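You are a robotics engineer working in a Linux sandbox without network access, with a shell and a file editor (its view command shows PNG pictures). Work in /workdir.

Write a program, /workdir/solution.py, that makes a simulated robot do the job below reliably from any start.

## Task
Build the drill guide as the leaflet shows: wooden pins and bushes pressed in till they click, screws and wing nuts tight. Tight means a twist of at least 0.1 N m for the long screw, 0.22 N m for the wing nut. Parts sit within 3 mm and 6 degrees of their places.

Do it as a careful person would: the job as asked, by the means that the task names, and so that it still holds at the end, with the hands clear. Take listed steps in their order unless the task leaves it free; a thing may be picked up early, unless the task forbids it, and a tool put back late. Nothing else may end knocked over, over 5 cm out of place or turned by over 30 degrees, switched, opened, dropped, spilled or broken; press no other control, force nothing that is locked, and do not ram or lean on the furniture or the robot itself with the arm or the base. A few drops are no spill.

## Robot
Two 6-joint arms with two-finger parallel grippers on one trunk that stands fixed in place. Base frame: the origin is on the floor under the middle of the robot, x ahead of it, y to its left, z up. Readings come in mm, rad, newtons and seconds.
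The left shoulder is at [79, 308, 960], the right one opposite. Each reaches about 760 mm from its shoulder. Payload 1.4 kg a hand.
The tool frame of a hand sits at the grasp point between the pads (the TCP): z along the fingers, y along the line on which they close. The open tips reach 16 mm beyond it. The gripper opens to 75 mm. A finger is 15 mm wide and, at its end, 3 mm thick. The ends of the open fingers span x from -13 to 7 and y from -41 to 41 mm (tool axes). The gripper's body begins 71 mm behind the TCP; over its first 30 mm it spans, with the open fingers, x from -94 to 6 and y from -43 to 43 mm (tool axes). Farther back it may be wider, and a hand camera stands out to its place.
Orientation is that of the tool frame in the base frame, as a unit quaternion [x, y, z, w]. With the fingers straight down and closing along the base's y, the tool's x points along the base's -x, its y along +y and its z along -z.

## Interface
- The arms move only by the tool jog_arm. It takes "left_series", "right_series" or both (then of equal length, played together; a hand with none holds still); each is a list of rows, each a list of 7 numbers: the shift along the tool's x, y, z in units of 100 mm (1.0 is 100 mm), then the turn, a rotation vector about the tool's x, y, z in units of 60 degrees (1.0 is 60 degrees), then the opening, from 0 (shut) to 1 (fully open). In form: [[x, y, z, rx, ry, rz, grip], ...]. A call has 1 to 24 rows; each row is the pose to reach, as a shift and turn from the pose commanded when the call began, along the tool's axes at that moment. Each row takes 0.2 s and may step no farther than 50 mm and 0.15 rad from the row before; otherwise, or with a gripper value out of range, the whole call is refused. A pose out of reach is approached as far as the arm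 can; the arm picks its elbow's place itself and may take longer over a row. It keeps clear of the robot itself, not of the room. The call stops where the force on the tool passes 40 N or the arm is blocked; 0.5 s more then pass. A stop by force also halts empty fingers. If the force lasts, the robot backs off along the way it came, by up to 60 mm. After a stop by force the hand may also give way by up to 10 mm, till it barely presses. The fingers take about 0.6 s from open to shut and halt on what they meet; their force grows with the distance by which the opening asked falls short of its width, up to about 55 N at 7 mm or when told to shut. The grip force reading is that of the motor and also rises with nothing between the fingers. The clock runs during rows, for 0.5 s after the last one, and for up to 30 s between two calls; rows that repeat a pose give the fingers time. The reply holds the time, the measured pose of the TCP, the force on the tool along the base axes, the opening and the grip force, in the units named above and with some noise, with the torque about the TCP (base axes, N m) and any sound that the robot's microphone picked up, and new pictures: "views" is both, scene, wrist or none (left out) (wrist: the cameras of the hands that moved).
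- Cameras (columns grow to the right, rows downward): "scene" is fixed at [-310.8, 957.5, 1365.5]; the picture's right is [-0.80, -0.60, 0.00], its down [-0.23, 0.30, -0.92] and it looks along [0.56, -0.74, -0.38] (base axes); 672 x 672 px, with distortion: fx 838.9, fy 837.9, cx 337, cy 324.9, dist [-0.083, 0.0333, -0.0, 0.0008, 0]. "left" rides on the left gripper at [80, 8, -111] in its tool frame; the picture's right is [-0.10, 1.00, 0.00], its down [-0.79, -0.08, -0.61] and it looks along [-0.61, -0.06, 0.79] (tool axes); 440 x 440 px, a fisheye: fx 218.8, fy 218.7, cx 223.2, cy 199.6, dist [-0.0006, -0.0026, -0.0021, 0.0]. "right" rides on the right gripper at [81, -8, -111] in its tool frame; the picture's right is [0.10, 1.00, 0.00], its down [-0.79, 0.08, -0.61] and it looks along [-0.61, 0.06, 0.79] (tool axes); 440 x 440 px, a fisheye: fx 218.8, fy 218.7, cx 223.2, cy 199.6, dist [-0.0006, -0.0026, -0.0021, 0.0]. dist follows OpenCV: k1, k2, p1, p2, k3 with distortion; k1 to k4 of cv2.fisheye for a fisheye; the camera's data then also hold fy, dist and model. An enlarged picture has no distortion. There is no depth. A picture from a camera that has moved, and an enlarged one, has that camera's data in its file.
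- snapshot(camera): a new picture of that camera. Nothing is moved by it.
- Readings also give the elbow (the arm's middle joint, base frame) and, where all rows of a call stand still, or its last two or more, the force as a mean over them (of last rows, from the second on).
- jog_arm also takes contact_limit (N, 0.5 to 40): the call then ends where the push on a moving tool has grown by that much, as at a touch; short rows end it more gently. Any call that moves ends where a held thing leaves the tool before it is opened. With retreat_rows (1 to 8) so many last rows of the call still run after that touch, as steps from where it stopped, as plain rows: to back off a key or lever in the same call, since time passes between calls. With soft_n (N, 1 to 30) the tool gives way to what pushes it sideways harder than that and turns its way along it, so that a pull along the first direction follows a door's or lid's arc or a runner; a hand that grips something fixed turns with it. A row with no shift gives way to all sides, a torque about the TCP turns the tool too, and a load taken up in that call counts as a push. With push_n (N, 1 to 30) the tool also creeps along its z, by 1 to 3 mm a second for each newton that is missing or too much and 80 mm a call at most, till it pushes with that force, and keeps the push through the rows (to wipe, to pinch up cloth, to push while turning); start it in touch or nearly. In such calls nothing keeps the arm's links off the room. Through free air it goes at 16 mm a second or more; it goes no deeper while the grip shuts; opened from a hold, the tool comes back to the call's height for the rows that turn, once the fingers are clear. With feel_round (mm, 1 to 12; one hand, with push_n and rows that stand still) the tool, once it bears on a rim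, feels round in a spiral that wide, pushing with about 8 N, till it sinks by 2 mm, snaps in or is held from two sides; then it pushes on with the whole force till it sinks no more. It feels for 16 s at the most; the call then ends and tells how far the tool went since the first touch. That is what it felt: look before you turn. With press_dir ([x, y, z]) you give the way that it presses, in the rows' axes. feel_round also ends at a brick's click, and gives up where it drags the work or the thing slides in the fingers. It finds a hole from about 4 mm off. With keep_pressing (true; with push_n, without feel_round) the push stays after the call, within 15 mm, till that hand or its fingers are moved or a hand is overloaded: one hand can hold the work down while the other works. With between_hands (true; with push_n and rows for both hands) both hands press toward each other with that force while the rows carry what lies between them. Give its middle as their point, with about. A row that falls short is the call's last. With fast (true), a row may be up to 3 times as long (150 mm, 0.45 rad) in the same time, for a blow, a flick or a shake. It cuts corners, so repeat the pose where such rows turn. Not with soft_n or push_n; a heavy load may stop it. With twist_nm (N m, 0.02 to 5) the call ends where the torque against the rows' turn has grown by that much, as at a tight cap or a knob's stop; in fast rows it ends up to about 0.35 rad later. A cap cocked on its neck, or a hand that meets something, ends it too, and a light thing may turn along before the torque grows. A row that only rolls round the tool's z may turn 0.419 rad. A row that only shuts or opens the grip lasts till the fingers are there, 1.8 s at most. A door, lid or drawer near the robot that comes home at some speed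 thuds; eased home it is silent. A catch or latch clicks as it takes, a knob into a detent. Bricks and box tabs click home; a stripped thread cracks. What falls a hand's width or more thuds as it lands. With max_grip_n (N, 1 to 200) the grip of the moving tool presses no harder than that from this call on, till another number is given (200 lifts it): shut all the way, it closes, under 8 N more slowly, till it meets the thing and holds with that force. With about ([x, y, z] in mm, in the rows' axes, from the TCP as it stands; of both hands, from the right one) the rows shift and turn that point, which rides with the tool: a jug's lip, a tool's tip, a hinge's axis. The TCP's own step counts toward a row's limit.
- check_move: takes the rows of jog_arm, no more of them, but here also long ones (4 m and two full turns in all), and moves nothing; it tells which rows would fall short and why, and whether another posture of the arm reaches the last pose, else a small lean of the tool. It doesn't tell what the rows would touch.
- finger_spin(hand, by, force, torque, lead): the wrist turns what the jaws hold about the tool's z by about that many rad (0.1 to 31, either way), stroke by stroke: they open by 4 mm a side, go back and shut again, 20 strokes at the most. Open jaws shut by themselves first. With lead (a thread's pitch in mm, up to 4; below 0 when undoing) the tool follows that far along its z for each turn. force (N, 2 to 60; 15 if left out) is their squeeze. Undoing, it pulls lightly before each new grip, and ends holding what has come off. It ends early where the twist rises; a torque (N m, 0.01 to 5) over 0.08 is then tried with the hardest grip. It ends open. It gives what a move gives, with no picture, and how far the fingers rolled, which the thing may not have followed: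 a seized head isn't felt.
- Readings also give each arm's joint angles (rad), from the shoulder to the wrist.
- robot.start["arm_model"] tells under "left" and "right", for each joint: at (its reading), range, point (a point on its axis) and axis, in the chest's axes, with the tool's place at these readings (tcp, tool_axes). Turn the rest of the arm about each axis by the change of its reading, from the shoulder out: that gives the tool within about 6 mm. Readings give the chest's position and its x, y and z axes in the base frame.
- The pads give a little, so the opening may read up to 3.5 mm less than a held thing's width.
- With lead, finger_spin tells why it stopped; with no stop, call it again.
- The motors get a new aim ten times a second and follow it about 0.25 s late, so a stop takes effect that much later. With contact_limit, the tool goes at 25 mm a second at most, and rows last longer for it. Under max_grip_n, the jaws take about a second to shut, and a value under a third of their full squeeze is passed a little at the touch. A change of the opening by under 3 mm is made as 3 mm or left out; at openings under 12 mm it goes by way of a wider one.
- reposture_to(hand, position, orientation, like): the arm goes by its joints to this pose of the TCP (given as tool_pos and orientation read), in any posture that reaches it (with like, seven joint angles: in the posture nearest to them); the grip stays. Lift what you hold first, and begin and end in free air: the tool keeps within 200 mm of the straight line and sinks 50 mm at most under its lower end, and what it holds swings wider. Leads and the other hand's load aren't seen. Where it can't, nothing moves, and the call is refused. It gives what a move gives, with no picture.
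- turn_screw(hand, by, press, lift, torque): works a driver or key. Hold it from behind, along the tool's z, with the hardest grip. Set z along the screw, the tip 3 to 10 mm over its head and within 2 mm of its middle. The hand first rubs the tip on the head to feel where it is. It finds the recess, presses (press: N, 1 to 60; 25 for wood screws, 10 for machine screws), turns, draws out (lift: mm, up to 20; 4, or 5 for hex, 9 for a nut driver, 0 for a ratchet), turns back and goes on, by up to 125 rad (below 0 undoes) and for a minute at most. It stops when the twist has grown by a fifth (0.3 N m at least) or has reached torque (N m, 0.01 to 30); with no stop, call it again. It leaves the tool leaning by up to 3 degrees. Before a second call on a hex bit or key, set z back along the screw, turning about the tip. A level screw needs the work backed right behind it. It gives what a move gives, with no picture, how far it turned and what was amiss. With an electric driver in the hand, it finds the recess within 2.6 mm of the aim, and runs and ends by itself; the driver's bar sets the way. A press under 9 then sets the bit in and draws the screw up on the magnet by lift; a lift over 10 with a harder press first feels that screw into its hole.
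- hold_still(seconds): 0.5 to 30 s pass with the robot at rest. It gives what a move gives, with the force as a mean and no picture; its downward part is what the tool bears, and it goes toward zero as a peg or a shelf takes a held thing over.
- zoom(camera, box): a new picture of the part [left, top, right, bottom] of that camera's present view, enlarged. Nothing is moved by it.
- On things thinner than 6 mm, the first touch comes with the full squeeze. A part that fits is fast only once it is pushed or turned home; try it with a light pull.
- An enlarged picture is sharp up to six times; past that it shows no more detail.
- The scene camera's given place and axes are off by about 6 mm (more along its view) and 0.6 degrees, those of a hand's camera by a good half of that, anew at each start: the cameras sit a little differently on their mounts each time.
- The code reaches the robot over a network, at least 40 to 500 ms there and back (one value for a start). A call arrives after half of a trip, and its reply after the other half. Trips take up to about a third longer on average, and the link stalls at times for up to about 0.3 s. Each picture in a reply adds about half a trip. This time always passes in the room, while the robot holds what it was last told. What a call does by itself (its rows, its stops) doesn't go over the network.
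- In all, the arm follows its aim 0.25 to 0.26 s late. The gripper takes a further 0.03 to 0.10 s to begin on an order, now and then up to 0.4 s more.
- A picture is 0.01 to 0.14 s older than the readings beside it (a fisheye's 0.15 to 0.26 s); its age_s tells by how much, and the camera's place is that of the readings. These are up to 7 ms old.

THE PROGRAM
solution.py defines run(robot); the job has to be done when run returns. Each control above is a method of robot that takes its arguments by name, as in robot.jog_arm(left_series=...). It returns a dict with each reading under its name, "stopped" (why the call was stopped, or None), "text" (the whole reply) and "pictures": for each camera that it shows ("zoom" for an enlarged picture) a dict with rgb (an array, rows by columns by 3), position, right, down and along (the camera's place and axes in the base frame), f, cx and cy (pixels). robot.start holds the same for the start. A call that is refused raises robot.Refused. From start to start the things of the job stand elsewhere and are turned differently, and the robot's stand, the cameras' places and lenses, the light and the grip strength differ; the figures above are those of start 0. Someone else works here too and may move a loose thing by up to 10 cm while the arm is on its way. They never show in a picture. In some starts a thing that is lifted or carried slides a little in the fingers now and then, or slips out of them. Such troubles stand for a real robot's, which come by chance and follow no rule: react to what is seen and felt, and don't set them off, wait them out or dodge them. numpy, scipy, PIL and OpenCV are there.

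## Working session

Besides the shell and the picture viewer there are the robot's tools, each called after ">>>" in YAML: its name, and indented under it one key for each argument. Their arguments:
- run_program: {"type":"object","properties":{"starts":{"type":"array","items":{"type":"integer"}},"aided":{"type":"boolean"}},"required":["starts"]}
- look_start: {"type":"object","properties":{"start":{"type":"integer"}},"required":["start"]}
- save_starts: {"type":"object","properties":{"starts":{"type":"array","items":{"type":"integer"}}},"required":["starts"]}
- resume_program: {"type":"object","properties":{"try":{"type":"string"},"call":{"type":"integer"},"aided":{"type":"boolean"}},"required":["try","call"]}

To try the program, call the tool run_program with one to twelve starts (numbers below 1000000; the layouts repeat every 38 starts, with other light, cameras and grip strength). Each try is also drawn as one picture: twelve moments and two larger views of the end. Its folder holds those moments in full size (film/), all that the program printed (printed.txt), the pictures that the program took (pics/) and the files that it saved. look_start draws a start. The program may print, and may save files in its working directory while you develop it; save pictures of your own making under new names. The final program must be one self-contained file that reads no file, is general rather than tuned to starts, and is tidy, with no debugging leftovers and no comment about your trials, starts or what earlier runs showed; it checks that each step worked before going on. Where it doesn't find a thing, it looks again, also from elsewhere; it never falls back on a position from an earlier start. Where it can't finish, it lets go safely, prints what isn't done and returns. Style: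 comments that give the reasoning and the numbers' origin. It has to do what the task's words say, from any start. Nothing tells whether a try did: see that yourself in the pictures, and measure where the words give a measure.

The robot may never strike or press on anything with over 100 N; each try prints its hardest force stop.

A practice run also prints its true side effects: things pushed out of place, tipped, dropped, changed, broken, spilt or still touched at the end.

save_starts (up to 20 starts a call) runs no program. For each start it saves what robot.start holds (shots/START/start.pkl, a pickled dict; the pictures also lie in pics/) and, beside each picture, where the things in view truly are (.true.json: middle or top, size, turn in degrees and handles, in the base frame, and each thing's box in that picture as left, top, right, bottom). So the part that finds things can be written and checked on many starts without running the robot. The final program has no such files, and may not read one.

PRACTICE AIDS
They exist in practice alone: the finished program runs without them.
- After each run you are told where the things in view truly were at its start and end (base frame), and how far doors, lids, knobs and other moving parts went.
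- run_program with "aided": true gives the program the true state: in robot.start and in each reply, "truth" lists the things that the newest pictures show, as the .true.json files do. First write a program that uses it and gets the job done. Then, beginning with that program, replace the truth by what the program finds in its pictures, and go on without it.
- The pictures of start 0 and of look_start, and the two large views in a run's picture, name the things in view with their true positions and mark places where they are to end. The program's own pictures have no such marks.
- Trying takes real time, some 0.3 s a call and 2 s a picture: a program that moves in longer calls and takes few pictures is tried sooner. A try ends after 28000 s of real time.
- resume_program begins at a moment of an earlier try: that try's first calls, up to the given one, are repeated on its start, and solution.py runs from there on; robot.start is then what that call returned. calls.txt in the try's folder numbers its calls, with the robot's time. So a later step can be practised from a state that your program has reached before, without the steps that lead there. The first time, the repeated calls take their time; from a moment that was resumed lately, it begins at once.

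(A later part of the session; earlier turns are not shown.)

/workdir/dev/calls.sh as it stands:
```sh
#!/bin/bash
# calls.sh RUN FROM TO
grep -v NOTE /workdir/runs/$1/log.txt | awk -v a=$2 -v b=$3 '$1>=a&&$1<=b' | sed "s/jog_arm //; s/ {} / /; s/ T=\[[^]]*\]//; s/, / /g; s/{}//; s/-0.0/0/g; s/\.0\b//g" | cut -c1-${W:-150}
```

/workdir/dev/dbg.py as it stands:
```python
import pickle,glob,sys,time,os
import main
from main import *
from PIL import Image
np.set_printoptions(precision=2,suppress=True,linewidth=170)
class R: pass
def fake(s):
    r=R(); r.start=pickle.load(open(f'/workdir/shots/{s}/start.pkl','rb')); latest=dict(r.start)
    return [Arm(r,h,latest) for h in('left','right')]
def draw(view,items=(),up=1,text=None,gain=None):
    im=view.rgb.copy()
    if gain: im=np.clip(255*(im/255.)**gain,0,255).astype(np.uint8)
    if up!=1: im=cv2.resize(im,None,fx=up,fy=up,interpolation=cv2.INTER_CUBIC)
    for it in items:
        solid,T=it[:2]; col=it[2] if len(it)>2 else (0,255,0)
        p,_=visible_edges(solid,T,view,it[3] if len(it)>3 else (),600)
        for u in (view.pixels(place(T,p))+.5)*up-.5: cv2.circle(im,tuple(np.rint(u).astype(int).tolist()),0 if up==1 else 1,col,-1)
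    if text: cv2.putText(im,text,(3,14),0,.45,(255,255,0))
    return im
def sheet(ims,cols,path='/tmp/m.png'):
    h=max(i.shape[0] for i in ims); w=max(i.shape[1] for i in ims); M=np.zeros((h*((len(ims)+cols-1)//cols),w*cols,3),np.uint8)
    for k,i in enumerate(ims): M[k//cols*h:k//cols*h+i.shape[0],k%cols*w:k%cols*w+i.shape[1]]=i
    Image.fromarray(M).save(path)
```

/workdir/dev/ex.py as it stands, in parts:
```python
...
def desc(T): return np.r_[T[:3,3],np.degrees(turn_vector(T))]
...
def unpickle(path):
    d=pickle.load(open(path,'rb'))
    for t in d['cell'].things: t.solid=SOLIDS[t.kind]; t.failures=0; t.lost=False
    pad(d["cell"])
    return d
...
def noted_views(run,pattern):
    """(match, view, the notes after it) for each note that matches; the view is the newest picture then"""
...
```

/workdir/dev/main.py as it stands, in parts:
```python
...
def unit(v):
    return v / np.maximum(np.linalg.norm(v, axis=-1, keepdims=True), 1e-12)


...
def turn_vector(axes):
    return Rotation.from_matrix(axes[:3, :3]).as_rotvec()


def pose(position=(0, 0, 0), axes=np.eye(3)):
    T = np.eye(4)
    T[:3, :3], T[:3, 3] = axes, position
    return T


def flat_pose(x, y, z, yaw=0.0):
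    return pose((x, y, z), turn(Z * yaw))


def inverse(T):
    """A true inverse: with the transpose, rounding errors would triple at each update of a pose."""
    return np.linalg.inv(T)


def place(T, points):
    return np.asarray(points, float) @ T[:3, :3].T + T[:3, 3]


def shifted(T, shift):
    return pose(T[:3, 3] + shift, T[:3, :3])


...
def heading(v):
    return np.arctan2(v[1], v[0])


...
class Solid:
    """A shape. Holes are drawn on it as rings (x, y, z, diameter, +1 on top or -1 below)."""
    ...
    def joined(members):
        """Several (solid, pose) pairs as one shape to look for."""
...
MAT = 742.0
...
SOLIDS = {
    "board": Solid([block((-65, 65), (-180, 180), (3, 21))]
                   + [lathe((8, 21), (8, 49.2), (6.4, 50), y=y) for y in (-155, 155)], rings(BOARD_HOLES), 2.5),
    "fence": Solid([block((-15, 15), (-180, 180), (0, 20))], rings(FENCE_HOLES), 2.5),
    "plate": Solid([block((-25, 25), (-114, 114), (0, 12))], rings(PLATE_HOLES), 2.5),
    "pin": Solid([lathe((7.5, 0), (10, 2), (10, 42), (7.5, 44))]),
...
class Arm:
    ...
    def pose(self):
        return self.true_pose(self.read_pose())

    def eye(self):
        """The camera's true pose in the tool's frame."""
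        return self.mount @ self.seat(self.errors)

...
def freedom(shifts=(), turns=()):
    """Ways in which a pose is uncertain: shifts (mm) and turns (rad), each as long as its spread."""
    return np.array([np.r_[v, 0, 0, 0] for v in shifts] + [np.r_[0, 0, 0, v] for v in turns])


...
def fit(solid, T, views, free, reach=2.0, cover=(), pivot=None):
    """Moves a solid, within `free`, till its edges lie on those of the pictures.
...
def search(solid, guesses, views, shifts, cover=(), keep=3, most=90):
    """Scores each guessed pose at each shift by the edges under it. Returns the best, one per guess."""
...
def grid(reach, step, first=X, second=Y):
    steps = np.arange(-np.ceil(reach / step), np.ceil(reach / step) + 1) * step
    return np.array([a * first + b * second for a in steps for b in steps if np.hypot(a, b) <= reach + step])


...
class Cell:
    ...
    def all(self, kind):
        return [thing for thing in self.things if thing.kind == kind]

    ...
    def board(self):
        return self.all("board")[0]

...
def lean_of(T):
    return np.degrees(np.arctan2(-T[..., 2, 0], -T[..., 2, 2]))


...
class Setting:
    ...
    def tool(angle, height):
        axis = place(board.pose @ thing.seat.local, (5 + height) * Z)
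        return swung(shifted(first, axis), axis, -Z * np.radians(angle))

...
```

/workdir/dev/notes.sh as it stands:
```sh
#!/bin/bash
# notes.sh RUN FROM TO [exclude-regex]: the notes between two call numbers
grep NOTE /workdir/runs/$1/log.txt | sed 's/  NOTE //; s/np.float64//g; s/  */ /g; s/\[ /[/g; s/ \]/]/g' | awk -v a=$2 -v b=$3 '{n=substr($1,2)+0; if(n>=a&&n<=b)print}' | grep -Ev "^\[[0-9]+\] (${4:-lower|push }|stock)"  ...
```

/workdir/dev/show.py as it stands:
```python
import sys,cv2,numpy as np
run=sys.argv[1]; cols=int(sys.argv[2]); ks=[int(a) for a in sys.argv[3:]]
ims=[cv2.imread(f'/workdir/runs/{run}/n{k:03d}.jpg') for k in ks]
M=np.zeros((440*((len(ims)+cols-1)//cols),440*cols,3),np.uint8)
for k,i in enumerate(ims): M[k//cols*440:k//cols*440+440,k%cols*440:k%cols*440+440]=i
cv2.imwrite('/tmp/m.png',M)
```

View /tmp/m.png

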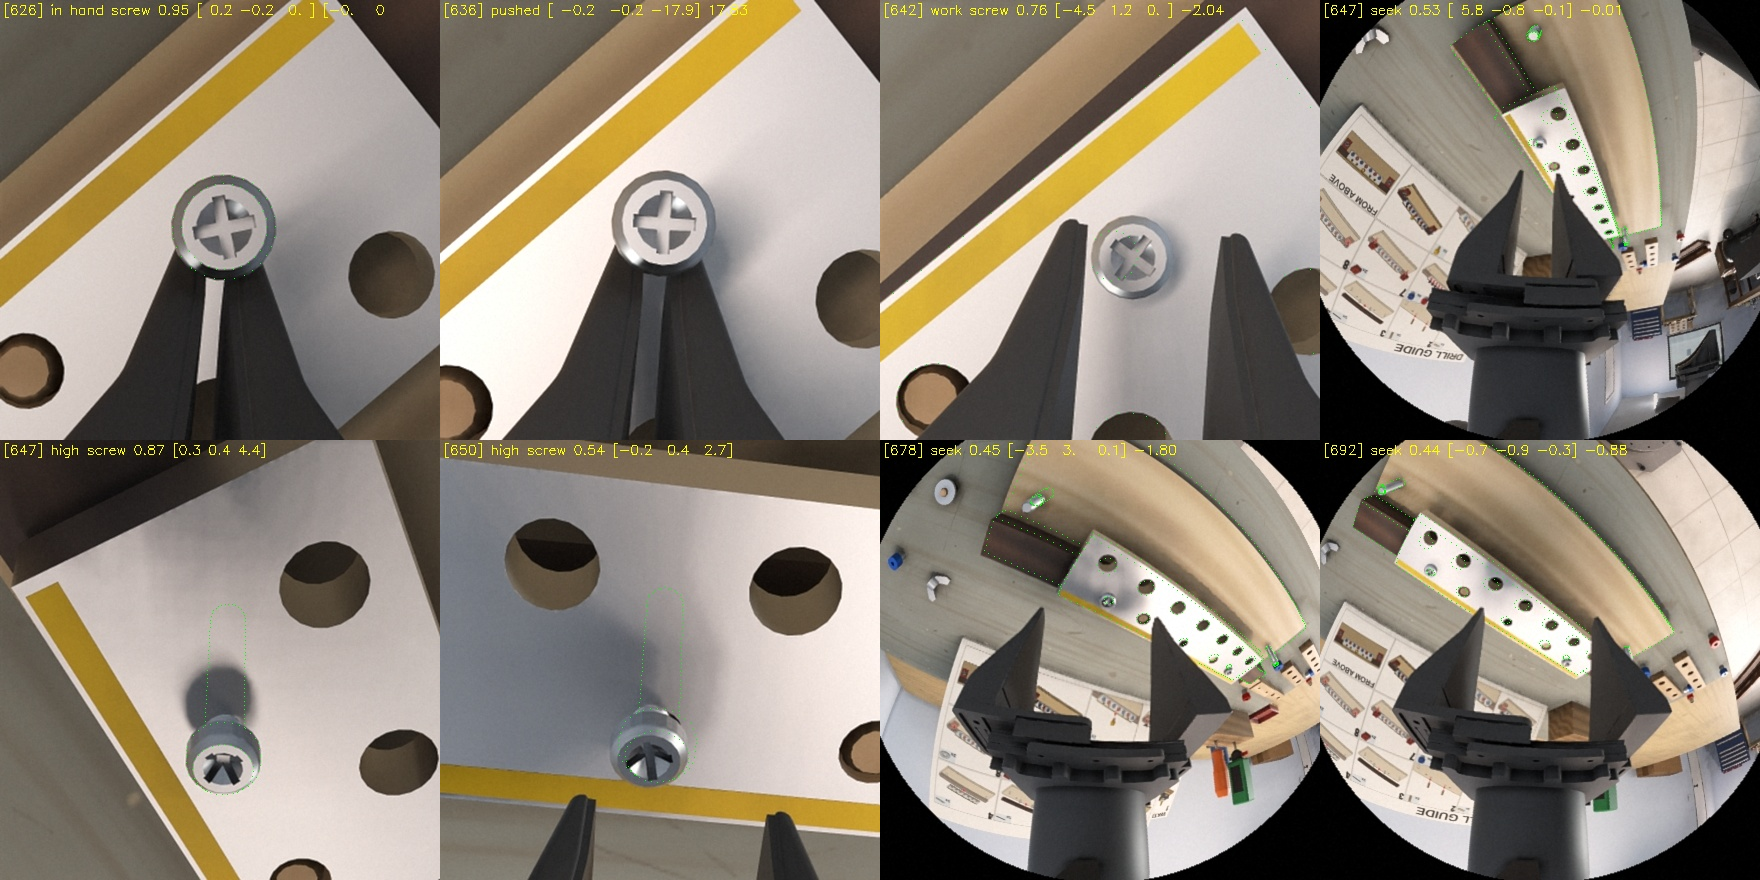

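```bash
cd /workdir; ls runs/081_start5/film; python - <<'EOF'
import cv2,numpy as np,glob,os
d='runs/081_start5/'
ims=[cv2.imread(d+f'n{i:03d}.jpg') for i in (66,76,103,112)]
fs=sorted(glob.glob(d+'pics/*.png'),key=lambda f:int(os.path.basename(f).split('_')[0]))
print(len(fs))
ims+= [cv2.resize(cv2.imread(f),(440,440)) for f in fs[150:290:35]]
cv2.imwrite('/tmp/m.png',np.vstack([np.hstack(ims[:4]),np.hstack(ims[4:8])]))
EOF
```

```text
00_0s.png
01_84s.png
02_148s.png
03_342s.png
04_652s.png
05_1000s.png
06_1230s.png
07_1691s.png
08_2310s.png
09_2994s.png
10_3325s.png
11_3795s.png
446
```

View /tmp/m.png

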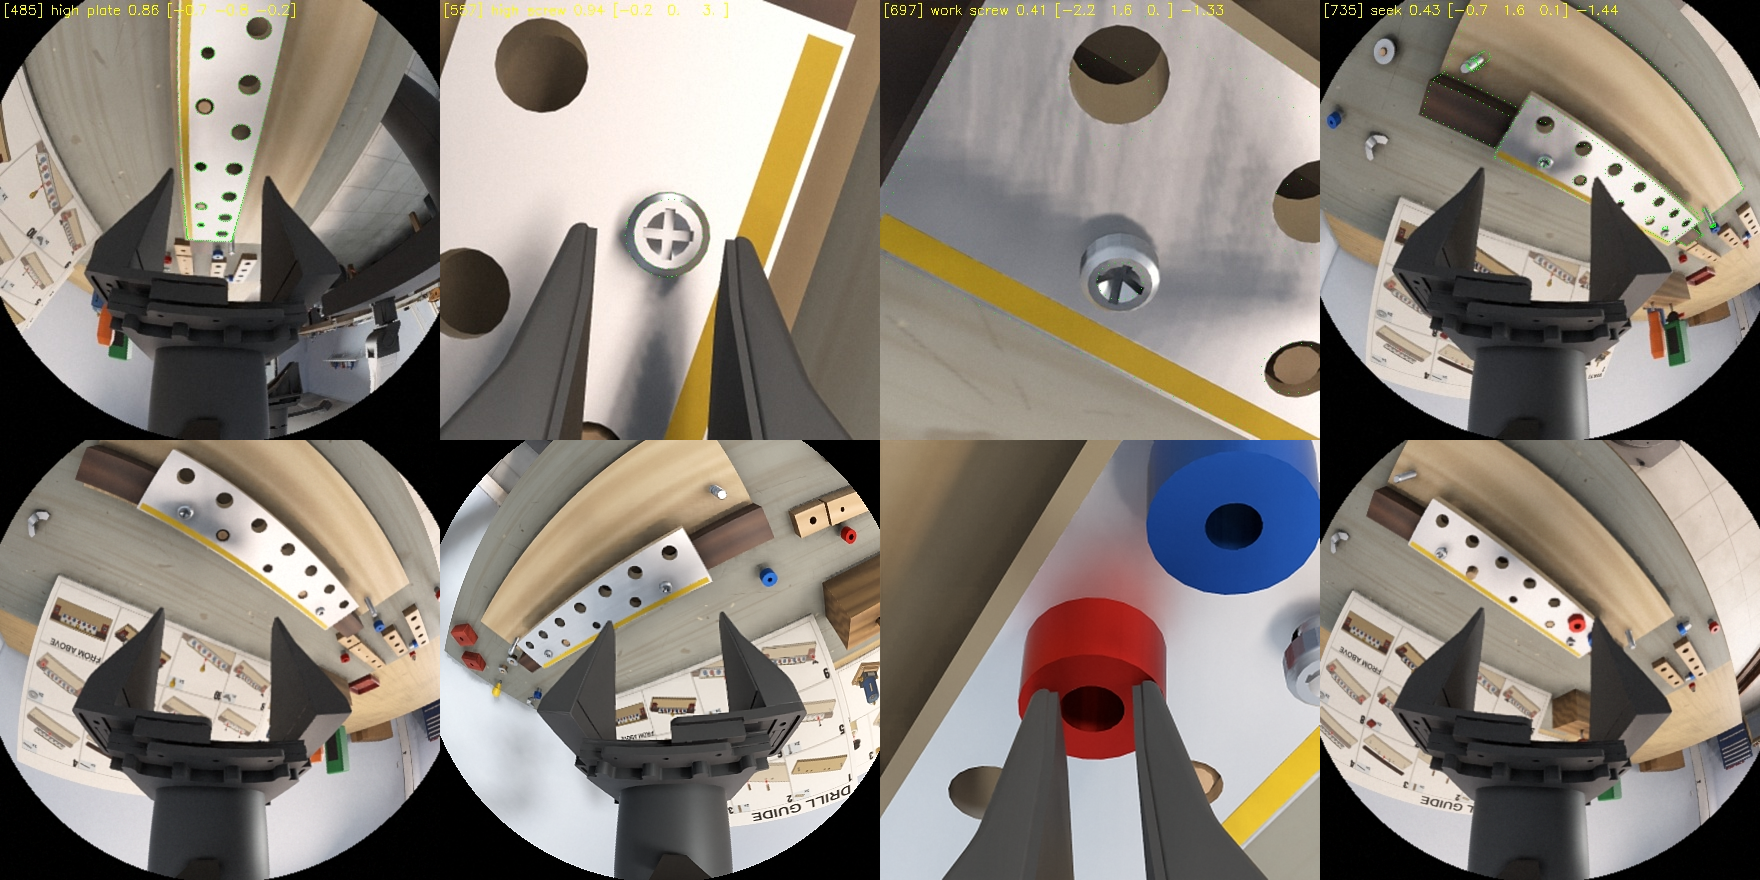

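```bash
cd /workdir; cat > /tmp/t4.py <<'EOF'
import sys,re; sys.path.insert(0,'/workdir/dev')
from ex import *
main.note=lambda *a:None
run='081_start5'
cell,out=noted_views(run,r'\[(\d+)\] (seek|work screw)(.*)')
end=unpickle(f'/workdir/runs/{run}/s4.pk')['cell']; B=end.board.pose; S=SOLIDS
for m,load,after in out:
    if not 630<int(m[1])<712: continue
    v=load(); res=[]
    for kind,loc in (('board',(0,0,0)),('fence',(40,0,21)),('plate',(30,0,41))):
        if kind!='plate' and m[2]!='seek': continue
        g=[B@flat_pose(*loc,a) for a in np.radians(np.arange(-4,4.1,1))]
        b=max((fit(S[kind],T,[v],freedom(3*np.eye(3),(0.01*X,0.06*Y,0.03*Z)),2.5) for T in search(S[kind],g,[v],grid(8,1),keep=4,most=200)),key=lambda r:r[1])
        res.append('%s %.2f %s'%(kind,b[1],desc(inverse(B@pose(loc))@b[0])))
    print(m[1],m[2],m[3][:5],*res)
EOF
OMP_NUM_THREADS=1 python /tmp/t4.py 2>&1 | sed 's/  */ /g' | cut -c1-200;  W=130 dev/notes.sh 081_start2 560 1700 'lower|slab guesses|push |plan|grip|floor|felt|work|in hand|look|seek' | awk '{printf "%s; ", $0} END {print ""}' | sed 's/ \[0. 0. 0.\]//g' | cut -c1-5200
```

```text
642 work screw 0.76 plate 0.86 [-0.8 -1.2 1.8 -0.2 -4.5 -1.9]
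646 work screw 0.60 plate 0.83 [-0. -0.3 0.5 -0.3 -4.8 -2.1]
647 seek 0.53 board 0.65 [ 2.2 -0.6 -0.1 -0. -0.6 0.2] fence 0.36 [ 4.1 -0.1 -0.7 -0. -0.8 -1.4] plate 0.87 [ 0.1 0.8 -1.1 0.3 -4.5 -2.1]
647 work screw 0.54 plate 0.87 [ 0.1 0.8 -1.1 0.3 -4.5 -2.1]
649 work screw 0.46 plate 0.81 [ 0.6 -0.7 -0.1 0.3 -3.5 -2. ]
650 seek 0.58 board 0.50 [ 3.7 -1.4 0.2 -0.2 -3.2 0.2] fence 0.40 [ 3.4 -0.4 1.3 0.6 -0.8 -1. ] plate 0.85 [ 0.3 -0.9 -0.4 0.1 -3.4 -1.9]
650 work screw 0.63 plate 0.85 [ 0.3 -0.9 -0.4 0.1 -3.4 -1.9]
677 work screw 0.48 plate 0.72 [-4. 0.7 2.5 -0.1 -3.8 -2.8]
678 seek 0.45 board 0.55 [-0.6 -0.7 0.1 -0. -1.2 -0.2] fence 0.38 [ 2.1 -0.9 -0.3 0.3 -3.6 -2.1] plate 0.75 [-3. 2.1 1.1 0.2 -5.5 -2.8]
678 work screw 0.45 plate 0.75 [-3. 2.1 1.1 0.2 -5.5 -2.8]
692 seek 0.44 board 0.55 [ 0.2 -3.1 -1.2 0.3 0.5 -0.5] fence 0.34 [-0.5 -2.6 -0.3 -0.1 -2.9 -1.2] plate 0.77 [-2.4 -1.4 1.8 0.1 -5. -3.2]
696 work screw 0.38 plate 0.72 [-2.6 -1.3 2.7 -0.2 -3.7 -3.1]
697 seek 0.47 board 0.54 [ 0.9 -2.9 0.1 -0.1 -1.3 -0.4] fence 0.38 [ 3.7 -2.9 -0.4 0.2 -3.3 -2.5] plate 0.76 [-1.7 -0.3 1.3 0.3 -5.3 -2.9]
697 work screw 0.41 plate 0.76 [-1.7 -0.3 1.3 0.3 -5.3 -2.9]
711 seek 0.44 board 0.57 [ 0.1 -3. -1.3 0.2 0.4 -0.4] fence 0.34 [-0.4 -2.4 -0.3 0.1 -3.2 -1.1] plate 0.76 [-2.2 -0.7 1.4 0.2 -4.9 -3. ]
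[574] pressed #71; [577] high pin 0.84 [0.2 0. 1.] #73; [577] TROUBLE the pin is not home; [579] high pin 0.88 [-0. -0.3 1.8] #75; [581] high pin 0.79 [0.1 0.1 1.] #77; [592] HEARD snap; [593] pressed #78; [596] high pin 0.80 [-0. 0.1 -2.7] #80; [596] DONE 1 pin t=943 cpu=95; [615] hop [-1.9 -0.2 -3.1] 1.93 [0.5 0.1 -0.]; [627] hop [1.7 0.4 -4.5] 3.31 [0.4 0. 0.] [-0.6 -0. -0.]; [638] hop [1.4 -0.2 -3.7] 2.59 [0.1 0.2 -0.]; [649] hop [-1.1 0.3 -3.8] 2.71 [-0.4 0.4 0.] [1. 0.1 -0.]; [661] hop [0.6 -0.9 -3.6] 2.57 [0. -1.2 0.] [0.5 0. -0.]; [672] hop [-0.7 1.2 -5.] 3.19 [0. 1.6 0.] [0.9 0.2 -0.]; [684] hop [-0.7 -0.2 -4.7] 3.40 [0.4 0. -0.]; [696] hop [0.3 -1.5 -4.6] 3.57 [-0.4 -2. -0.] [0. -0.1 -0.]; [698] pushed [0.3 -1.9 -5.5] 3.41 #98; [710] hop [-0. 1.3 -5.1] 3.55 [0.8 2. 0.] [0.4 0.2 0.]; [712] pushed [-0.1 1.3 -5.7] 3.49 #101; [723] hop [-1.2 -2. -4.2] 3.20 [-1.2 -2. -0.] [-0.1 -0.2 0.]; [735] hop [1.2 2.1 -3.6] 2.12 [1.2 2. 0.] [-0. -0.2 0.]; [747] hop [2.4 -1.2 -4.2] 3.13 [2. -1.6 0.] [-0.1 -0.1 0.]; [757] hop [-0.5 -0.3 -3.8] 2.65 [0.2 0.1 0.]; [768] hop [-2.6 1.8 -3.6] 2.48 [-2. 2. 0.] [-0.2 -0.1 0.]; [779] hop [0.8 -2.4 -4.2] 2.82 [0.4 -2.8 0.] [-0.5 -0.2 0.]; [791] hop [0. 3.2 -3.6] 2.50 [-0.4 2.8 0.] [-0.3 -0. 0.]; [804] hop [1.6 0.6 -4.9] 3.47 [2.4 1.2 0.] [-0. 0.2 0.]; [816] hop [-2.4 -1.7 -4.] 2.44 [-2.8 -1.2 -0.] [-0.5 -0.1 0.]; [817] TROUBLE the fence does not go in; [850] hop [0.1 -0.1 -3.6] 2.33 [0.5 0.1 -0.]; [860] hop [-0.8 0.3 -4.3] 3.01 [-0.4 0.4 0.] [0.5 0. -0.]; [871] hop [0.8 -0.4 -3.8] 2.40 [1.2 0. 0.] [0.3 0. -0.]; [884] hop [-0.3 1.7 -4.9] 3.32 [0.4 1.6 0.] [0. -0.2 -0.]; [897] hop [-0.2 -1.9 -4.2] 3.25 [-0.8 -1.6 -0.] [-0.4 -0.1 -0.]; [906] hop [0.6 1.3 -4.3] 2.72 [1.6 0.8 0.] [-0. -0.3 0.]; [919] hop [1.3 -0.1 -4.1] 2.82 [-0.6 0. 0.]; [931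] hop [-3.3 -0.9 -4.8] 3.26 [-2. -0.4 -0.] [0.2 -0.1 0.]; [942] hop [-0.2 -1.2 -3.9] 2.68 [-1.6 -0.8 -0.] [-0.6 -0.3 0.]; [955] hop [-1.8 1.6 -4.8] 3.11 [-2. 0.8 0.] [0.2 -0.5 0.]; [963] hop [2.8 0.4 -3.1] 2.15 [2.4 0.4 0.] [0.3 -0.1 0.]; [973] hop [-2.5 -1.2 -4.4] 2.68 [-1.6 -1.2 -0.] [0.6 -0.1 0.]; [986] hop [-0.5 0.7 -5.] 3.21 [0. -0.1 0.]; [999] hop [2.7 -3.2 -4.] 3.02 [1.6 -2. 0.] [-0.3 0.3 0.]; [1010] hop [0.9 2.6 -4.] 2.95 [1.2 2.4 0.] [0.4 -0.4 0.]; [1022] hop [0.9 -1.4 -4.] 3.03 [1.6 -2. 0.] [0.2 -0.3 0.]; [1034] hop [-0.6 -1.8 -4.2] 2.75 [-1.2 -2.4 -0.] [-0.2 0.1 0.]; [1046] hop [-3.1 1.1 -4.3] 3.09 [-2.4 0.8 0.] [0.2 0.5 0.]; [1047] TROUBLE the fence does not go in; [1083] hop [0.3 -0.1 -4.5] 3.26 [0.5 0.1 -0.]; [1095] hop [-2.3 0.2 -5.4] 4.02 [-0.8 0. 0.] [0.7 0. -0.]; [1097] pushed [-2.7 0.6 -6.4] 4.12 #166; [1099] wiggled [-2.7 -0.3 -6.5] 4.33 #167; [1109] hop [-0.3 -0.2 -4.7] 3.60 [0.4 0.4 0.] [-0.2 0.2 -0.]; [1112] pushed [-1.6 -0.8 -7.6] 5.25 #170; [1114] wiggled [-1.2 -0.5 -6.8] 4.42 #171; [1124] hop [2.2 1.6 -4.7] 3.43 [0.8 1.2 0.] [-0.6 -0.2 -0.]; [1140] hop [0.8 -1.1 -33.5] 33.39 [0.8 -1.2 0.] [0.2 0. -0.]; [1141] pushed [0.8 -1.1 -33.5] 33.39 #176; [1145] high fence 0.83 [0.7 -0.7 -2.5] #180; [1145] DONE 2 fence t=1676 cpu=109; [1178] hop [-0.3 -1. -2.1] 0.73 [0.5 0.1 -0.]; [1189] hop [-0.9 0.7 -2.4] 0.67 [0. 0.8 0.] [0.3 -0.5 -0.]; [1204] hop [1. 0.2 -3.9] 2.18 [0.8 0.4 0.] [-0.2 -0.5 -0.]; [1218] hop [1.3 1.6 -3.2] 1.83 [0.4 1.2 0.] [-0.1 -0.7 -0.]; [1228] hop [-0.8 -0.8 -2.6] 0.97 [-1.2 -0.8 -0.] [0.5 -0.5 -0.]; [1240] hop [1.2 -1. -3.9] 2.13 [1.2 -1.2 0.] [0.7 -0.5 0.]; [1252] hop [-2. -0.9 -3.2] 1.76 [0.7 -0.3 0.]; [1262] hop [-1. 2.1 -2.4] 0.99 [-0.8 1.6 0.] [-0.5 -0.9 0.]; [1271] hop [0.9 -1.5 -3.] 1.71 [0.8 -2. 0.] [-0.6 -0.6 0.]; [1283] hop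 [2. 1.4 -3.6] 2.19 [0.4 1.6 0.] [-0.6 -0.3 0.]; [1294] hop [-1.4 0.5 -3.7] 2.10 [-2. 0.8 0.] [0.4 -0.4 0.]; [1305] hop [-0.9 -2.8 -3.8] 2.26 [-0.4 -2.8 -0.] [0.8 -0.5 0.]; [1318] hop [0.4 0.9 -2.5] 0.99 [0.5 -0.6 0.]; [1330] hop [2.4 -1.7 -3.2] 1.74 [2.4 -0.8 0.] [0.7 0. 0.]; [1342] hop [-2.1 0.5 -2.7] 0.92 [-2.8 0.8 0.] [0.7 -0.5 0.]; [1354] hop [-1.5 2.8 -4.] 2.31 [0. 2.8 0.] [1.2 -0.7 0.]; [1366] hop [3.4 0.2 -4.1] 2.69 [2.8 0. 0.] [0.3 -0.7 0.]; [1376] hop [-0.1 3.8 -1.9] 0.51 [0.8 2.8 0.] [0.6 -0.6 0.]; [1377] TROUBLE the plate does not go in; [1392] TROUBLE the plate is not where it was seen; [1427] hop [-0.5 -0.4 -4.] 2.37 [0.5 0.1 -0.]; [1440] hop [0.9 0.4 -3.9] 2.07 [0.4 0.4 0.] [0.2 -0.2 -0.]; [1453] hop [-1.3 0.6 -3.1] 1.49 [-0.8 0.8 0.] [0.5 -0.2 -0.]; [1464] hop [1.5 -0.6 -3.2] 1.54 [0.8 -1.2 0.] [0.2 -0.3 -0.]; [1477] hop [-1. -2.6 -3.7] 2.29 [-0.4 -1.6 -0.] [0.6 0.1 -0.]; [1490] hop [0.7 1.1 -4.6] 2.79 [0. 1.6 0.] [0.3 -0.5 0.]; [1502] hop [0.1 0.8 -3.5] 1.60 [0.7 -0.8 0.]; [1513] hop [0.5 -2.3 -4.6] 2.91 [0.4 -1.6 0.] [0.7 -0.3 0.]; [1524] hop [-2.2 0.3 -3.2] 1.62 [-2. -0.4 -0.] [0.8 -0.8 0.]; [1536] hop [-0.7 3.2 -4.] 2.36 [-0.4 2.4 0.] [0.6 -0.3 0.]; [1546] hop [2.2 0.2 -4.1] 2.53 [2.4 0.8 0.] [0.4 0.1 0.]; [1558] hop [-1.6 -1.3 -3.5] 1.66 [-1.6 -1.2 -0.] [0.4 -0.2 0.]; [1573] hop [0.6 0.3 -4.3] 2.53 [0.3 -0.3 0.]; [1588] hop [1.6 3. -3.9] 2.06 [1.2 2.4 0.] [0.7 -0.2 0.]; [1599] hop [1.1 -2.4 -3.3] 1.94 [1.6 -2. 0.] [0.9 0.2 0.]; [1613] hop [-0.8 3. -4.3] 2.89 [-1.6 2. 0.] [0.6 -0. 0.]; [1627] hop [-2.7 0.7 -3.] 1.39 [-2.4 1.2 0.] [1.1 0.6 0.]; [1640] ho
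```

```bash
cd /workdir; W=130 dev/notes.sh 081_start2 596 630 'zzz' | head -22;  W=130 dev/notes.sh 081_start2 1125 1180 'lower' | head -22; dev/calls.sh 081_start2 606 615 | cut -c1-125;  python dev/show.py 081_start2 4 82 83 98 167 174 176 182 183
```

```text
[596] work pin 0.93 [-0.6 0.1 0.] -0.25 #79
[596] high pin 0.80 [-0. 0.1 -2.7] #80
[596] DONE 1 pin t=943 cpu=95
[596] plan fence [331.4 -154.1 753.1] 0 [(0.2, 'r', 21, True)]
[598] look fence 0.69 [-0.2 -0.2 -0.] 0.46 #81
[600] lower [0.2 -0.3 -4.8] 0.00
[601] lower [1. -0. -1.1] 0.50
[602] lower [0.8 -0.1 0.2] 0.00
[604] grip 29.50 30 [-0. 0.8 0.2] [-0.6 -0.5 0.1]
[607] in hand fence 0.73 [0.1 -1.1 -1.7] [0.4 0.2 0.2] #82
[607] work fence 0.70 [3.2 2.2 0.] -0.43 #83
[611] lower [-0.6 -0.7 -4.7] 0.00
[612] lower [-0.6 -0. -2.7] 0.50
[613] lower [0.9 -0.1 2.] 0.50
[614] lower [0.9 -0.4 2.2] 2.20
[615] lower [1.4 0.1 3.1] 4.50
[615] hop [-1.9 -0.2 -3.1] 1.93 [0. 0. 0.] [0.5 0.1 -0.]
[617] in hand fence 0.76 [0.1 -0.2 -0.] [0.1 0.2 -0.1] #84
[617] work fence 0.71 [-0.4 2.3 0.] -0.33 #85
[621] lower [-0.2 0.1 -3.4] 0.00
[622] lower [-0.8 0.1 -2.4] 0.20
[623] lower [-0. -0.2 2.3] -0.10
[1126] in hand fence 0.84 [-0.1 0. -0.] [0. 0.2 -0.] #174
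[1126] work fence 0.75 [0.1 0.3 0.] -0.93 #175
[1140] hop [0.8 -1.1 -33.5] 33.39 [0.8 -1.2 0.] [0.2 0. -0.]
[1141] pushed [0.8 -1.1 -33.5] 33.39 #176
[1144] work fence 0.66 [0.8 -0.4 0.] -0.85 #177
[1145] seek 0.64 [0.4 -1.2 -1.1] -1.01 #178
[1145] work fence 0.71 [-0.2 1. 0.] -0.87 #179
[1145] high fence 0.83 [0.7 -0.7 -2.5] #180
[1145] DONE 2 fence t=1676 cpu=109
[1145] plan plate [397.5 -148.1 770.3] 1 [(0.5, 'r', 21, True)]
[1149] look plate 0.54 [-11.3 -3.6 -0.7] 0.85 #181
[1149] plan plate [386.1 -151.7 769.6] 1 [(0.5, 'r', 21, True)]
[1151] look plate 0.55 [0.4 -0.4 -0.4] 0.85 #182
[1157] floor 3.06 -0.19
[1164] grip 49.70 50 [0.1 -1.3 0.3] [-0.7 -0.6 -0.2]
[1167] in hand plate 0.56 [0.3 -4.9 3.1] [-1.2 -0.1 -0.6] #183
[1167] work plate 0.72 [1. 0.1 0.] -1.04 #184
[1178] hop [-0.3 -1. -2.1] 0.73 [0. 0. 0.] [0.5 0.1 -0.]
[1180] in hand plate 0.59 [-0.1 -0.1 0.1] [-0.1 0.1 0.2] #185
[1180] work plate 0.80 [-1.9 1.6 0.] -0.92 #186
606 r n=17 [-14.5 -104.1 -22.3 -0.6 0.2 0.1 0] -> t=962.6 p=[531.5 -195.3 835.3] F=[-3.4 -0.3 -1.3] w=29.5/55.4 {"right joint
607 snapshot r
608 r n=8 [-2.3 -49.8 4.3 0.2 -0.4 0.3 0] -> t=965.1 p=[580.3 -191.4 833.7] F=[-5.8 -1.1 -1.4] w=29.5/55 {"right joints allow
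609 r n=3 [2.3 2.1 3.8 -0.3 0.2 0.2 0] -> t=966.4 p=[579.5 -191.6 830.9] F=[1.1 0.1 -0.9] w=29.5/55.5 {"right joints allow a 
610 r n=3 [0.6 0.9 -0.3 -0.2 0.1 0.1 0] -> t=967.6 p=[577.1 -192.5 828.5] F=[-2.5 1 0.2] w=29.5/55.7 {"right joints allow a t
611 r n=3 [0 -1 0.1 0.2 0 -0.1 0] -> t=968.8 p=[579.1 -191.7 829.4] F=[-5 -0.3 -2.5] w=29.5/55.4 {"right joints allow a turn 
612 r n=2 [1.4 0.7 2.6 -0.1 0.1 0.1 0] -> t=969.8 p=[579 -192.4 827.4] F=[1.5 0.3 -1.5] w=29.5/55.2 {"right joints allow a tu
613 r n=2 [1 0.7 2.8 -0.1 0 0 0] -> t=970.8 p=[577.2 -192.4 822.6] F=[1.6 0.5 -1] w=29.5/56 {"right joints allow a turn about
614 r n=2 [1.1 -0.4 2.8 0.1 0 -0.1 0] -> t=971.8 p=[577.2 -192.1 822.4] F=[3.3 1 0.7] w=29.5/55.6 {"right joints allow a turn
615 r n=2 [5 6.7 8.7 -1.6 0.5 0.6 0] -> t=972.8 p=[576.5 -192.7 821.5] F=[2.4 0.5 3] w=29.5/55.4 {"right joints allow a turn 
```

View /tmp/m.png

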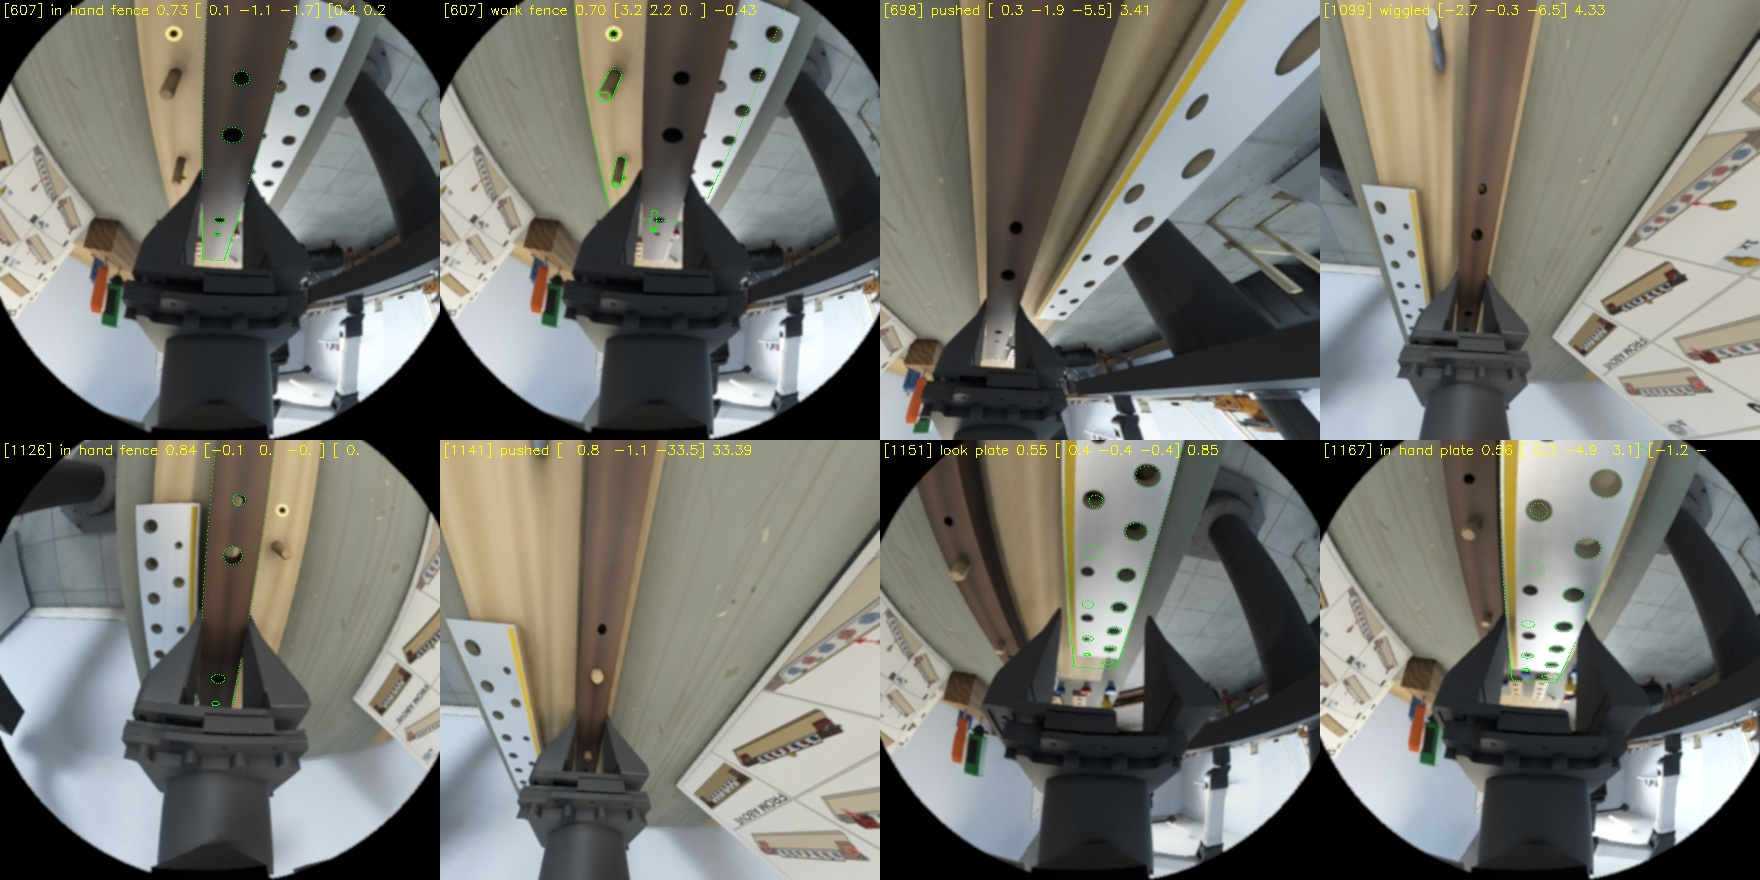

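```bash
cd /workdir; cat > /tmp/t5.py <<'EOF'
import sys,re; sys.path.insert(0,'/workdir/dev')
from ex import *
main.note=lambda *a:None
S=SOLIDS
for run in sys.argv[1:]:
    cell,out=noted_views(run,r'\[(\d+)\] in hand (fence)(.*)')
    try: end=unpickle(f'/workdir/runs/{run}/s1.pk')['cell']
    except FileNotFoundError: continue
    B=end.board.pose; n=0
    work=Solid.joined([(S['board'],np.eye(4)),(S['pin'],pose((40,48,9))),(S['pin'],pose((40,-48,9)))]); work.middle=np.array([40,0,53.])
    for m,load,after in out:
        if 'work fence' not in after[0]: continue
        n+=1
        if n>2 and m[1] not in('1126','1114'): continue
        v=load(); hop=[re.search(r'hop (\[.*?\]) (\S+)',x).group(1,2) for x in after if ' hop ' in x][:1]
        g=[flat_pose(v.tool[0,3],B[1,3],MAT+z,heading(B[:3,0])+a) for z in np.arange(58,74,3) for a in np.radians((-1.5,0,1.5))]
        F=max((fit(S['fence'],T,[v],freedom(4*np.eye(3),0.03*np.eye(3)),2) for T in search(S['fence'],g,[v],grid(12,1),keep=5,most=200)),key=lambda r:r[1])
        cover=[(S['fence'],F[0])]+[(t.solid,t.pose) for t in end.all('plate')]
        T=search(work,[B],[v],grid(7,0.8),cover,most=200)[0]
        W0=fit(work,T,[v],freedom((3*X,3*Y),(0.012*Z,)),1.8,cover)
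        W=max((fit(work,shifted(T,unit(place(T,work.middle)-v.eye)*d),[v],freedom(4*np.eye(3),0.02*np.eye(3)),1.8,cover) for d in (-4,0,4)),key=lambda r:r[1])
        print(run[4:],m[1],v.arm.name[0],'lean %.0f'%lean_of(v.tool),'eye-mouth',(v.eye-place(B,work.middle)).round(),'fence %.2f'%F[1],'work %.2f %.2f'%(W0[1],W[1]),'free-flat',place(W[0],work.middle)-place(W0[0],work.middle),np.degrees(turn_vector(W[0]@inverse(W0[0]))),'F tilt',np.degrees(turn_vector(F[0]@inverse(W[0]))),hop)
EOF
OMP_NUM_THREADS=1 python /tmp/t5.py 081_start{2,4,5,14,16,17,41,44,49} 2>&1 | sed 's/  */ /g' | cut -c1-230
```

```text
start2 607 r lean 21 eye-mouth [ -34. -119. 116.] fence 0.72 work 0.70 0.77 free-flat [-0.9 -0.4 -0.3] [ 0.1 -1.5 0. ] F tilt [-0.4 1.2 0.2] [('[-1.9 -0.2 -3.1]', '1.93')]
start2 617 r lean 21 eye-mouth [ -31. -118. 112.] fence 0.76 work 0.71 0.78 free-flat [-1. -0.8 -0.3] [ 0.4 -1.6 0.2] F tilt [-0.6 1.4 -0.4] [('[ 1.7 0.4 -4.5]', '3.31')]
start2 1126 r lean -3 eye-mouth [-45. 75. 154.] fence 0.84 work 0.73 0.75 free-flat [-0.6 0.4 1.9] [0.1 0.2 0. ] F tilt [0.4 0.7 0. ] [('[ 0.8 -1.1 -33.5]', '33.39')]
start4 218 r lean 15 eye-mouth [ -39. -110. 124.] fence 0.83 work 0.81 0.84 free-flat [-0.3 0.1 -0.4] [-0.1 -0.4 0. ] F tilt [ 0.2 -0.1 -0.2] [('[ -1.1 -0.4 -33.4]', '32.84')]
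start5 438 r lean 21 eye-mouth [ -39. -115. 109.] fence 0.73 work 0.80 0.86 free-flat [-0.6 -0.2 -0.3] [ 0.5 -1.2 0.1] F tilt [-0.4 1.4 0.3] [('[ -0.2 -0.2 -32.6]', '32.37')]
start14 516 r lean 15 eye-mouth [ -34. -114. 127.] fence 0.86 work 0.82 0.85 free-flat [ 0.2 -0.1 0.4] [0.6 0.5 0.1] F tilt [-0.3 -1.7 0.2] [('[ -0.6 -0.1 -32.3]', '32.30')]
start16 459 r lean 15 eye-mouth [ -35. -106. 122.] fence 0.79 work 0.74 0.83 free-flat [-0.8 -1. 0.1] [ 0.6 -1.2 0.1] F tilt [-0.4 0.5 0.3] [('[ -0.7 -0.3 -32.9]', '32.63')]
start17 285 r lean 27 eye-mouth [ -31. -122. 95.] fence 0.78 work 0.81 0.80 free-flat [-0.2 -0. 0. ] [-0. -0.2 -0. ] F tilt [-0. 0.4 0.1] [('[ -0.5 -1. -33.5]', '32.28')]
start41 472 r lean 16 eye-mouth [ -33. -106. 119.] fence 0.85 work 0.88 0.88 free-flat [ 0.2 0.4 -0.8] [ 0.4 -0.2 0.1] F tilt [-0.6 -0.4 0. ] [('[ -0.8 -0.1 -33.2]', '33.18')]
start44 248 r lean 15 eye-mouth [ -38. -111. 127.] fence 0.82 work 0.83 0.85 free-flat [-0.5 -0.4 0.7] [ 0. -0.6 -0. ] F tilt [0.2 0.1 0.1] [('[ -0.2 -0.3 -33.2]', '31.56')]
start49 356 r lean 21 eye-mouth [ -34. -117. 108.] fence 0.86 work 0.74 0.82 free-flat [-0.4 -0.1 -1.3] [ 1.1 -1.3 0.4] F tilt [-0.9 -0.3 0.1] [('[ -0.6 -0.6 -33.4]', '32.10')]
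```

```bash
cd /workdir; W=110 dev/notes.sh 081_start2 0 1700 'lower|slab guesses|push |plan|floor|felt|work|hop|seek' | grep -i "plate" | awk '{printf "%s; ", $0} END {print ""}' | cut -c1-900; echo; W=140 dev/notes.sh 081_start2 2255 2420 'lower|slab guesses|push ' | head -48
```

```text
[218] look plate 0.81 [1.2 4. -0.2] 0.00 #16; [228] in hand plate 0.83 [0.1 -1.9 -0.2] [-1.2 0.1 -0.1] #17; [240] look plate 0.79 [-0.1 1.3 0.2] 0.37 #18; [289] look plate 0.79 [-0. 0.3 0.3] 0.37 #26; [300] in hand plate 0.79 [-0.2 -1.1 -0.6] [-0.9 0.7 0.4] #27; [312] look plate 0.79 [-0.6 0.4 -0.5] 0.85 #28; [1149] look plate 0.54 [-11.3 -3.6 -0.7] 0.85 #181; [1151] look plate 0.55 [0.4 -0.4 -0.4] 0.85 #182; [1167] in hand plate 0.56 [0.3 -4.9 3.1] [-1.2 -0.1 -0.6] #183; [1180] in hand plate 0.59 [-0.1 -0.1 0.1] [-0.1 0.1 0.2] #185; [1191] in hand plate 0.59 [-0. -0.1 0.1] [-0.1 0. 0.1] #187; [1206] in hand plate 0.58 [0.1 -0.2 0.1] [-0.3 -0.3 0.] #191; [1220] in hand plate 0.58 [0.1 -0.4 0.4] [-0.3 -0.4 0.1] #193; [1230] in hand plate 0.59 [0. -0. -0.1] [-0.3 0.1 0.] #195; [1243] in hand plate 0.59 [0.1 -0.2 0.4] [-0.3 -0.3 -0.1] #197; [1254] in hand plate 0.58 [-0.2 0.1 -0.1] [-0.5 0.

[2255] pushed [-2.8 0.3 -13.6] 11.83 #388
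[2259] work red bush 0.80 [0.9 -0.6 0.] -1.14 #389
[2259] high red bush 0.97 [0.1 0.1 1.4] #390
[2261] work red bush 0.73 [-1.6 -0.4 0.] -0.48 #391
[2261] high red bush 0.94 [0.3 0.9 0.4] #392
[2270] HEARD snap
[2271] pressed #393
[2274] work red bush 0.75 [0. -0.6 0.] -0.55 #394
[2274] high red bush 0.96 [-0. 0.5 -0.7] #395
[2274] DONE 11 red bush t=3219 cpu=159
[2274] plan blue bush [553.7 375.9 741.4] 28 [(4.5, 'l', 39, False)]
[2278] look blue bush 0.59 [-3.6 -8.7 -1.2] 54.73 #396
[2278] plan blue bush [550.1 367.2 740.2] 55 [(5.3, 'l', 45, False)]
[2280] look blue bush 0.53 [-6.9 12.3 0.3] 51.09 #397
[2280] plan blue bush [543.1 379.5 740.4] 51 [(4.5, 'l', 42, False)]
[2282] look blue bush 0.62 [8.7 -4.6 -0.6] 59.03 #398
[2282] plan blue bush [551.8 374.9 739.8] 59 [(5.6, 'l', 48, False)]
[2284] look blue bush 0.59 [-0.5 2.9 -0.4] 63.02 #399
[2290] grip 12.40 18.00 [2. -0.5 -0.1] [-0.9 0.6 0.3]
[2292] plan blue bush [551.3 377.8 739.4] 63 [(5.5, 'l', 51, False)]
[2294] look blue bush 0.53 [1.6 -3.2 -0.5] 67.90 #400
[2303] grip 12.40 18.00 [1. -0.3 0.7] [-0.1 -0.2 0.1]
[2305] plan blue bush [552.9 374.6 738.9] 68 [(3.7, 'l', 45, False)]
[2307] look blue bush 0.47 [0.2 -0.1 0.3] 64.88 #401
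[2313] grip 12.40 18.00 [1.5 -0.4 -0.] [0.4 -0.2 0.9]
[2315] TROUBLE the blue bush is not felt where it is seen
[2328] look blue bush 0.55 [-0.2 2. -0.1] 29.62 #402
[2328] plan blue bush [553.5 374.9 741.4] 30 [(-0.1, 'l', 3, False)]
[2330] look blue bush 0.48 [1.3 -0. -0.1] 32.44 #403
[2330] plan blue bush [554.8 374.9 741.3] 32 [(2.1, 'l', 15, False)]
[2332] look blue bush 0.40 [0.7 -2.3 -0.4] 42.65 #404
[2332] plan blue bush [555.5 372.6 740.9] 43 [(5.0, 'l', 9, False), (11.8, 'l', -9, False)]
[2334] look blue bush 0.53 [-1.9 3.4 0.5] 27.19 #405
[2334] plan blue bush [553.6 376. 741.4] 27 [(0.1, 'l', 15, False)]
[2337] look blue bush 0.49 [-0.3 -1.1 -0.5] 42.05 #406
[2337] plan blue bush [553.3 374.9 740.9] 42 [(4.7, 'l', 3, False), (10.5, 'l', -9, False)]
[2340] look blue bush 0.57 [0.9 -2.2 0.5] 25.74 #407
[2340] plan blue bush [554.1 372.8 741.4] 26 [(-0.5, 'l', 3, False)]
[2343] look blue bush 0.53 [0.3 1.9 -0.1] 29.69 #408
[2343] plan blue bush [554.4 374.7 741.4] 30 [(4.0, 'l', 15, False)]
[2345] look blue bush 0.51 [-2.7 0.6 -0.] 30.16 #409
[2345] plan blue bush [551.7 375.3 741.3] 30 [(0.5, 'l', 33, False)]
[2347] look blue bush 0.50 [0.5 -1.4 -0.5] 43.23 #410
[2347] plan blue bush [552.2 373.9 740.9] 43 [(2.0, 'l', 42, False)]
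[2349] look blue bush 0.57 [-8.8 4. -0.2] 47.77 #411
[2349] plan blue bush [543.4 377.9 740.6] 48 [(1.5, 'l', 39, False)]
[2351] look blue bush 0.63 [2. -3.4 0.1] 45.67 #412
[2356] grip 11.90 18.00 [-0.8 0. 1.2] [1.4 0.7 -0.3]
```

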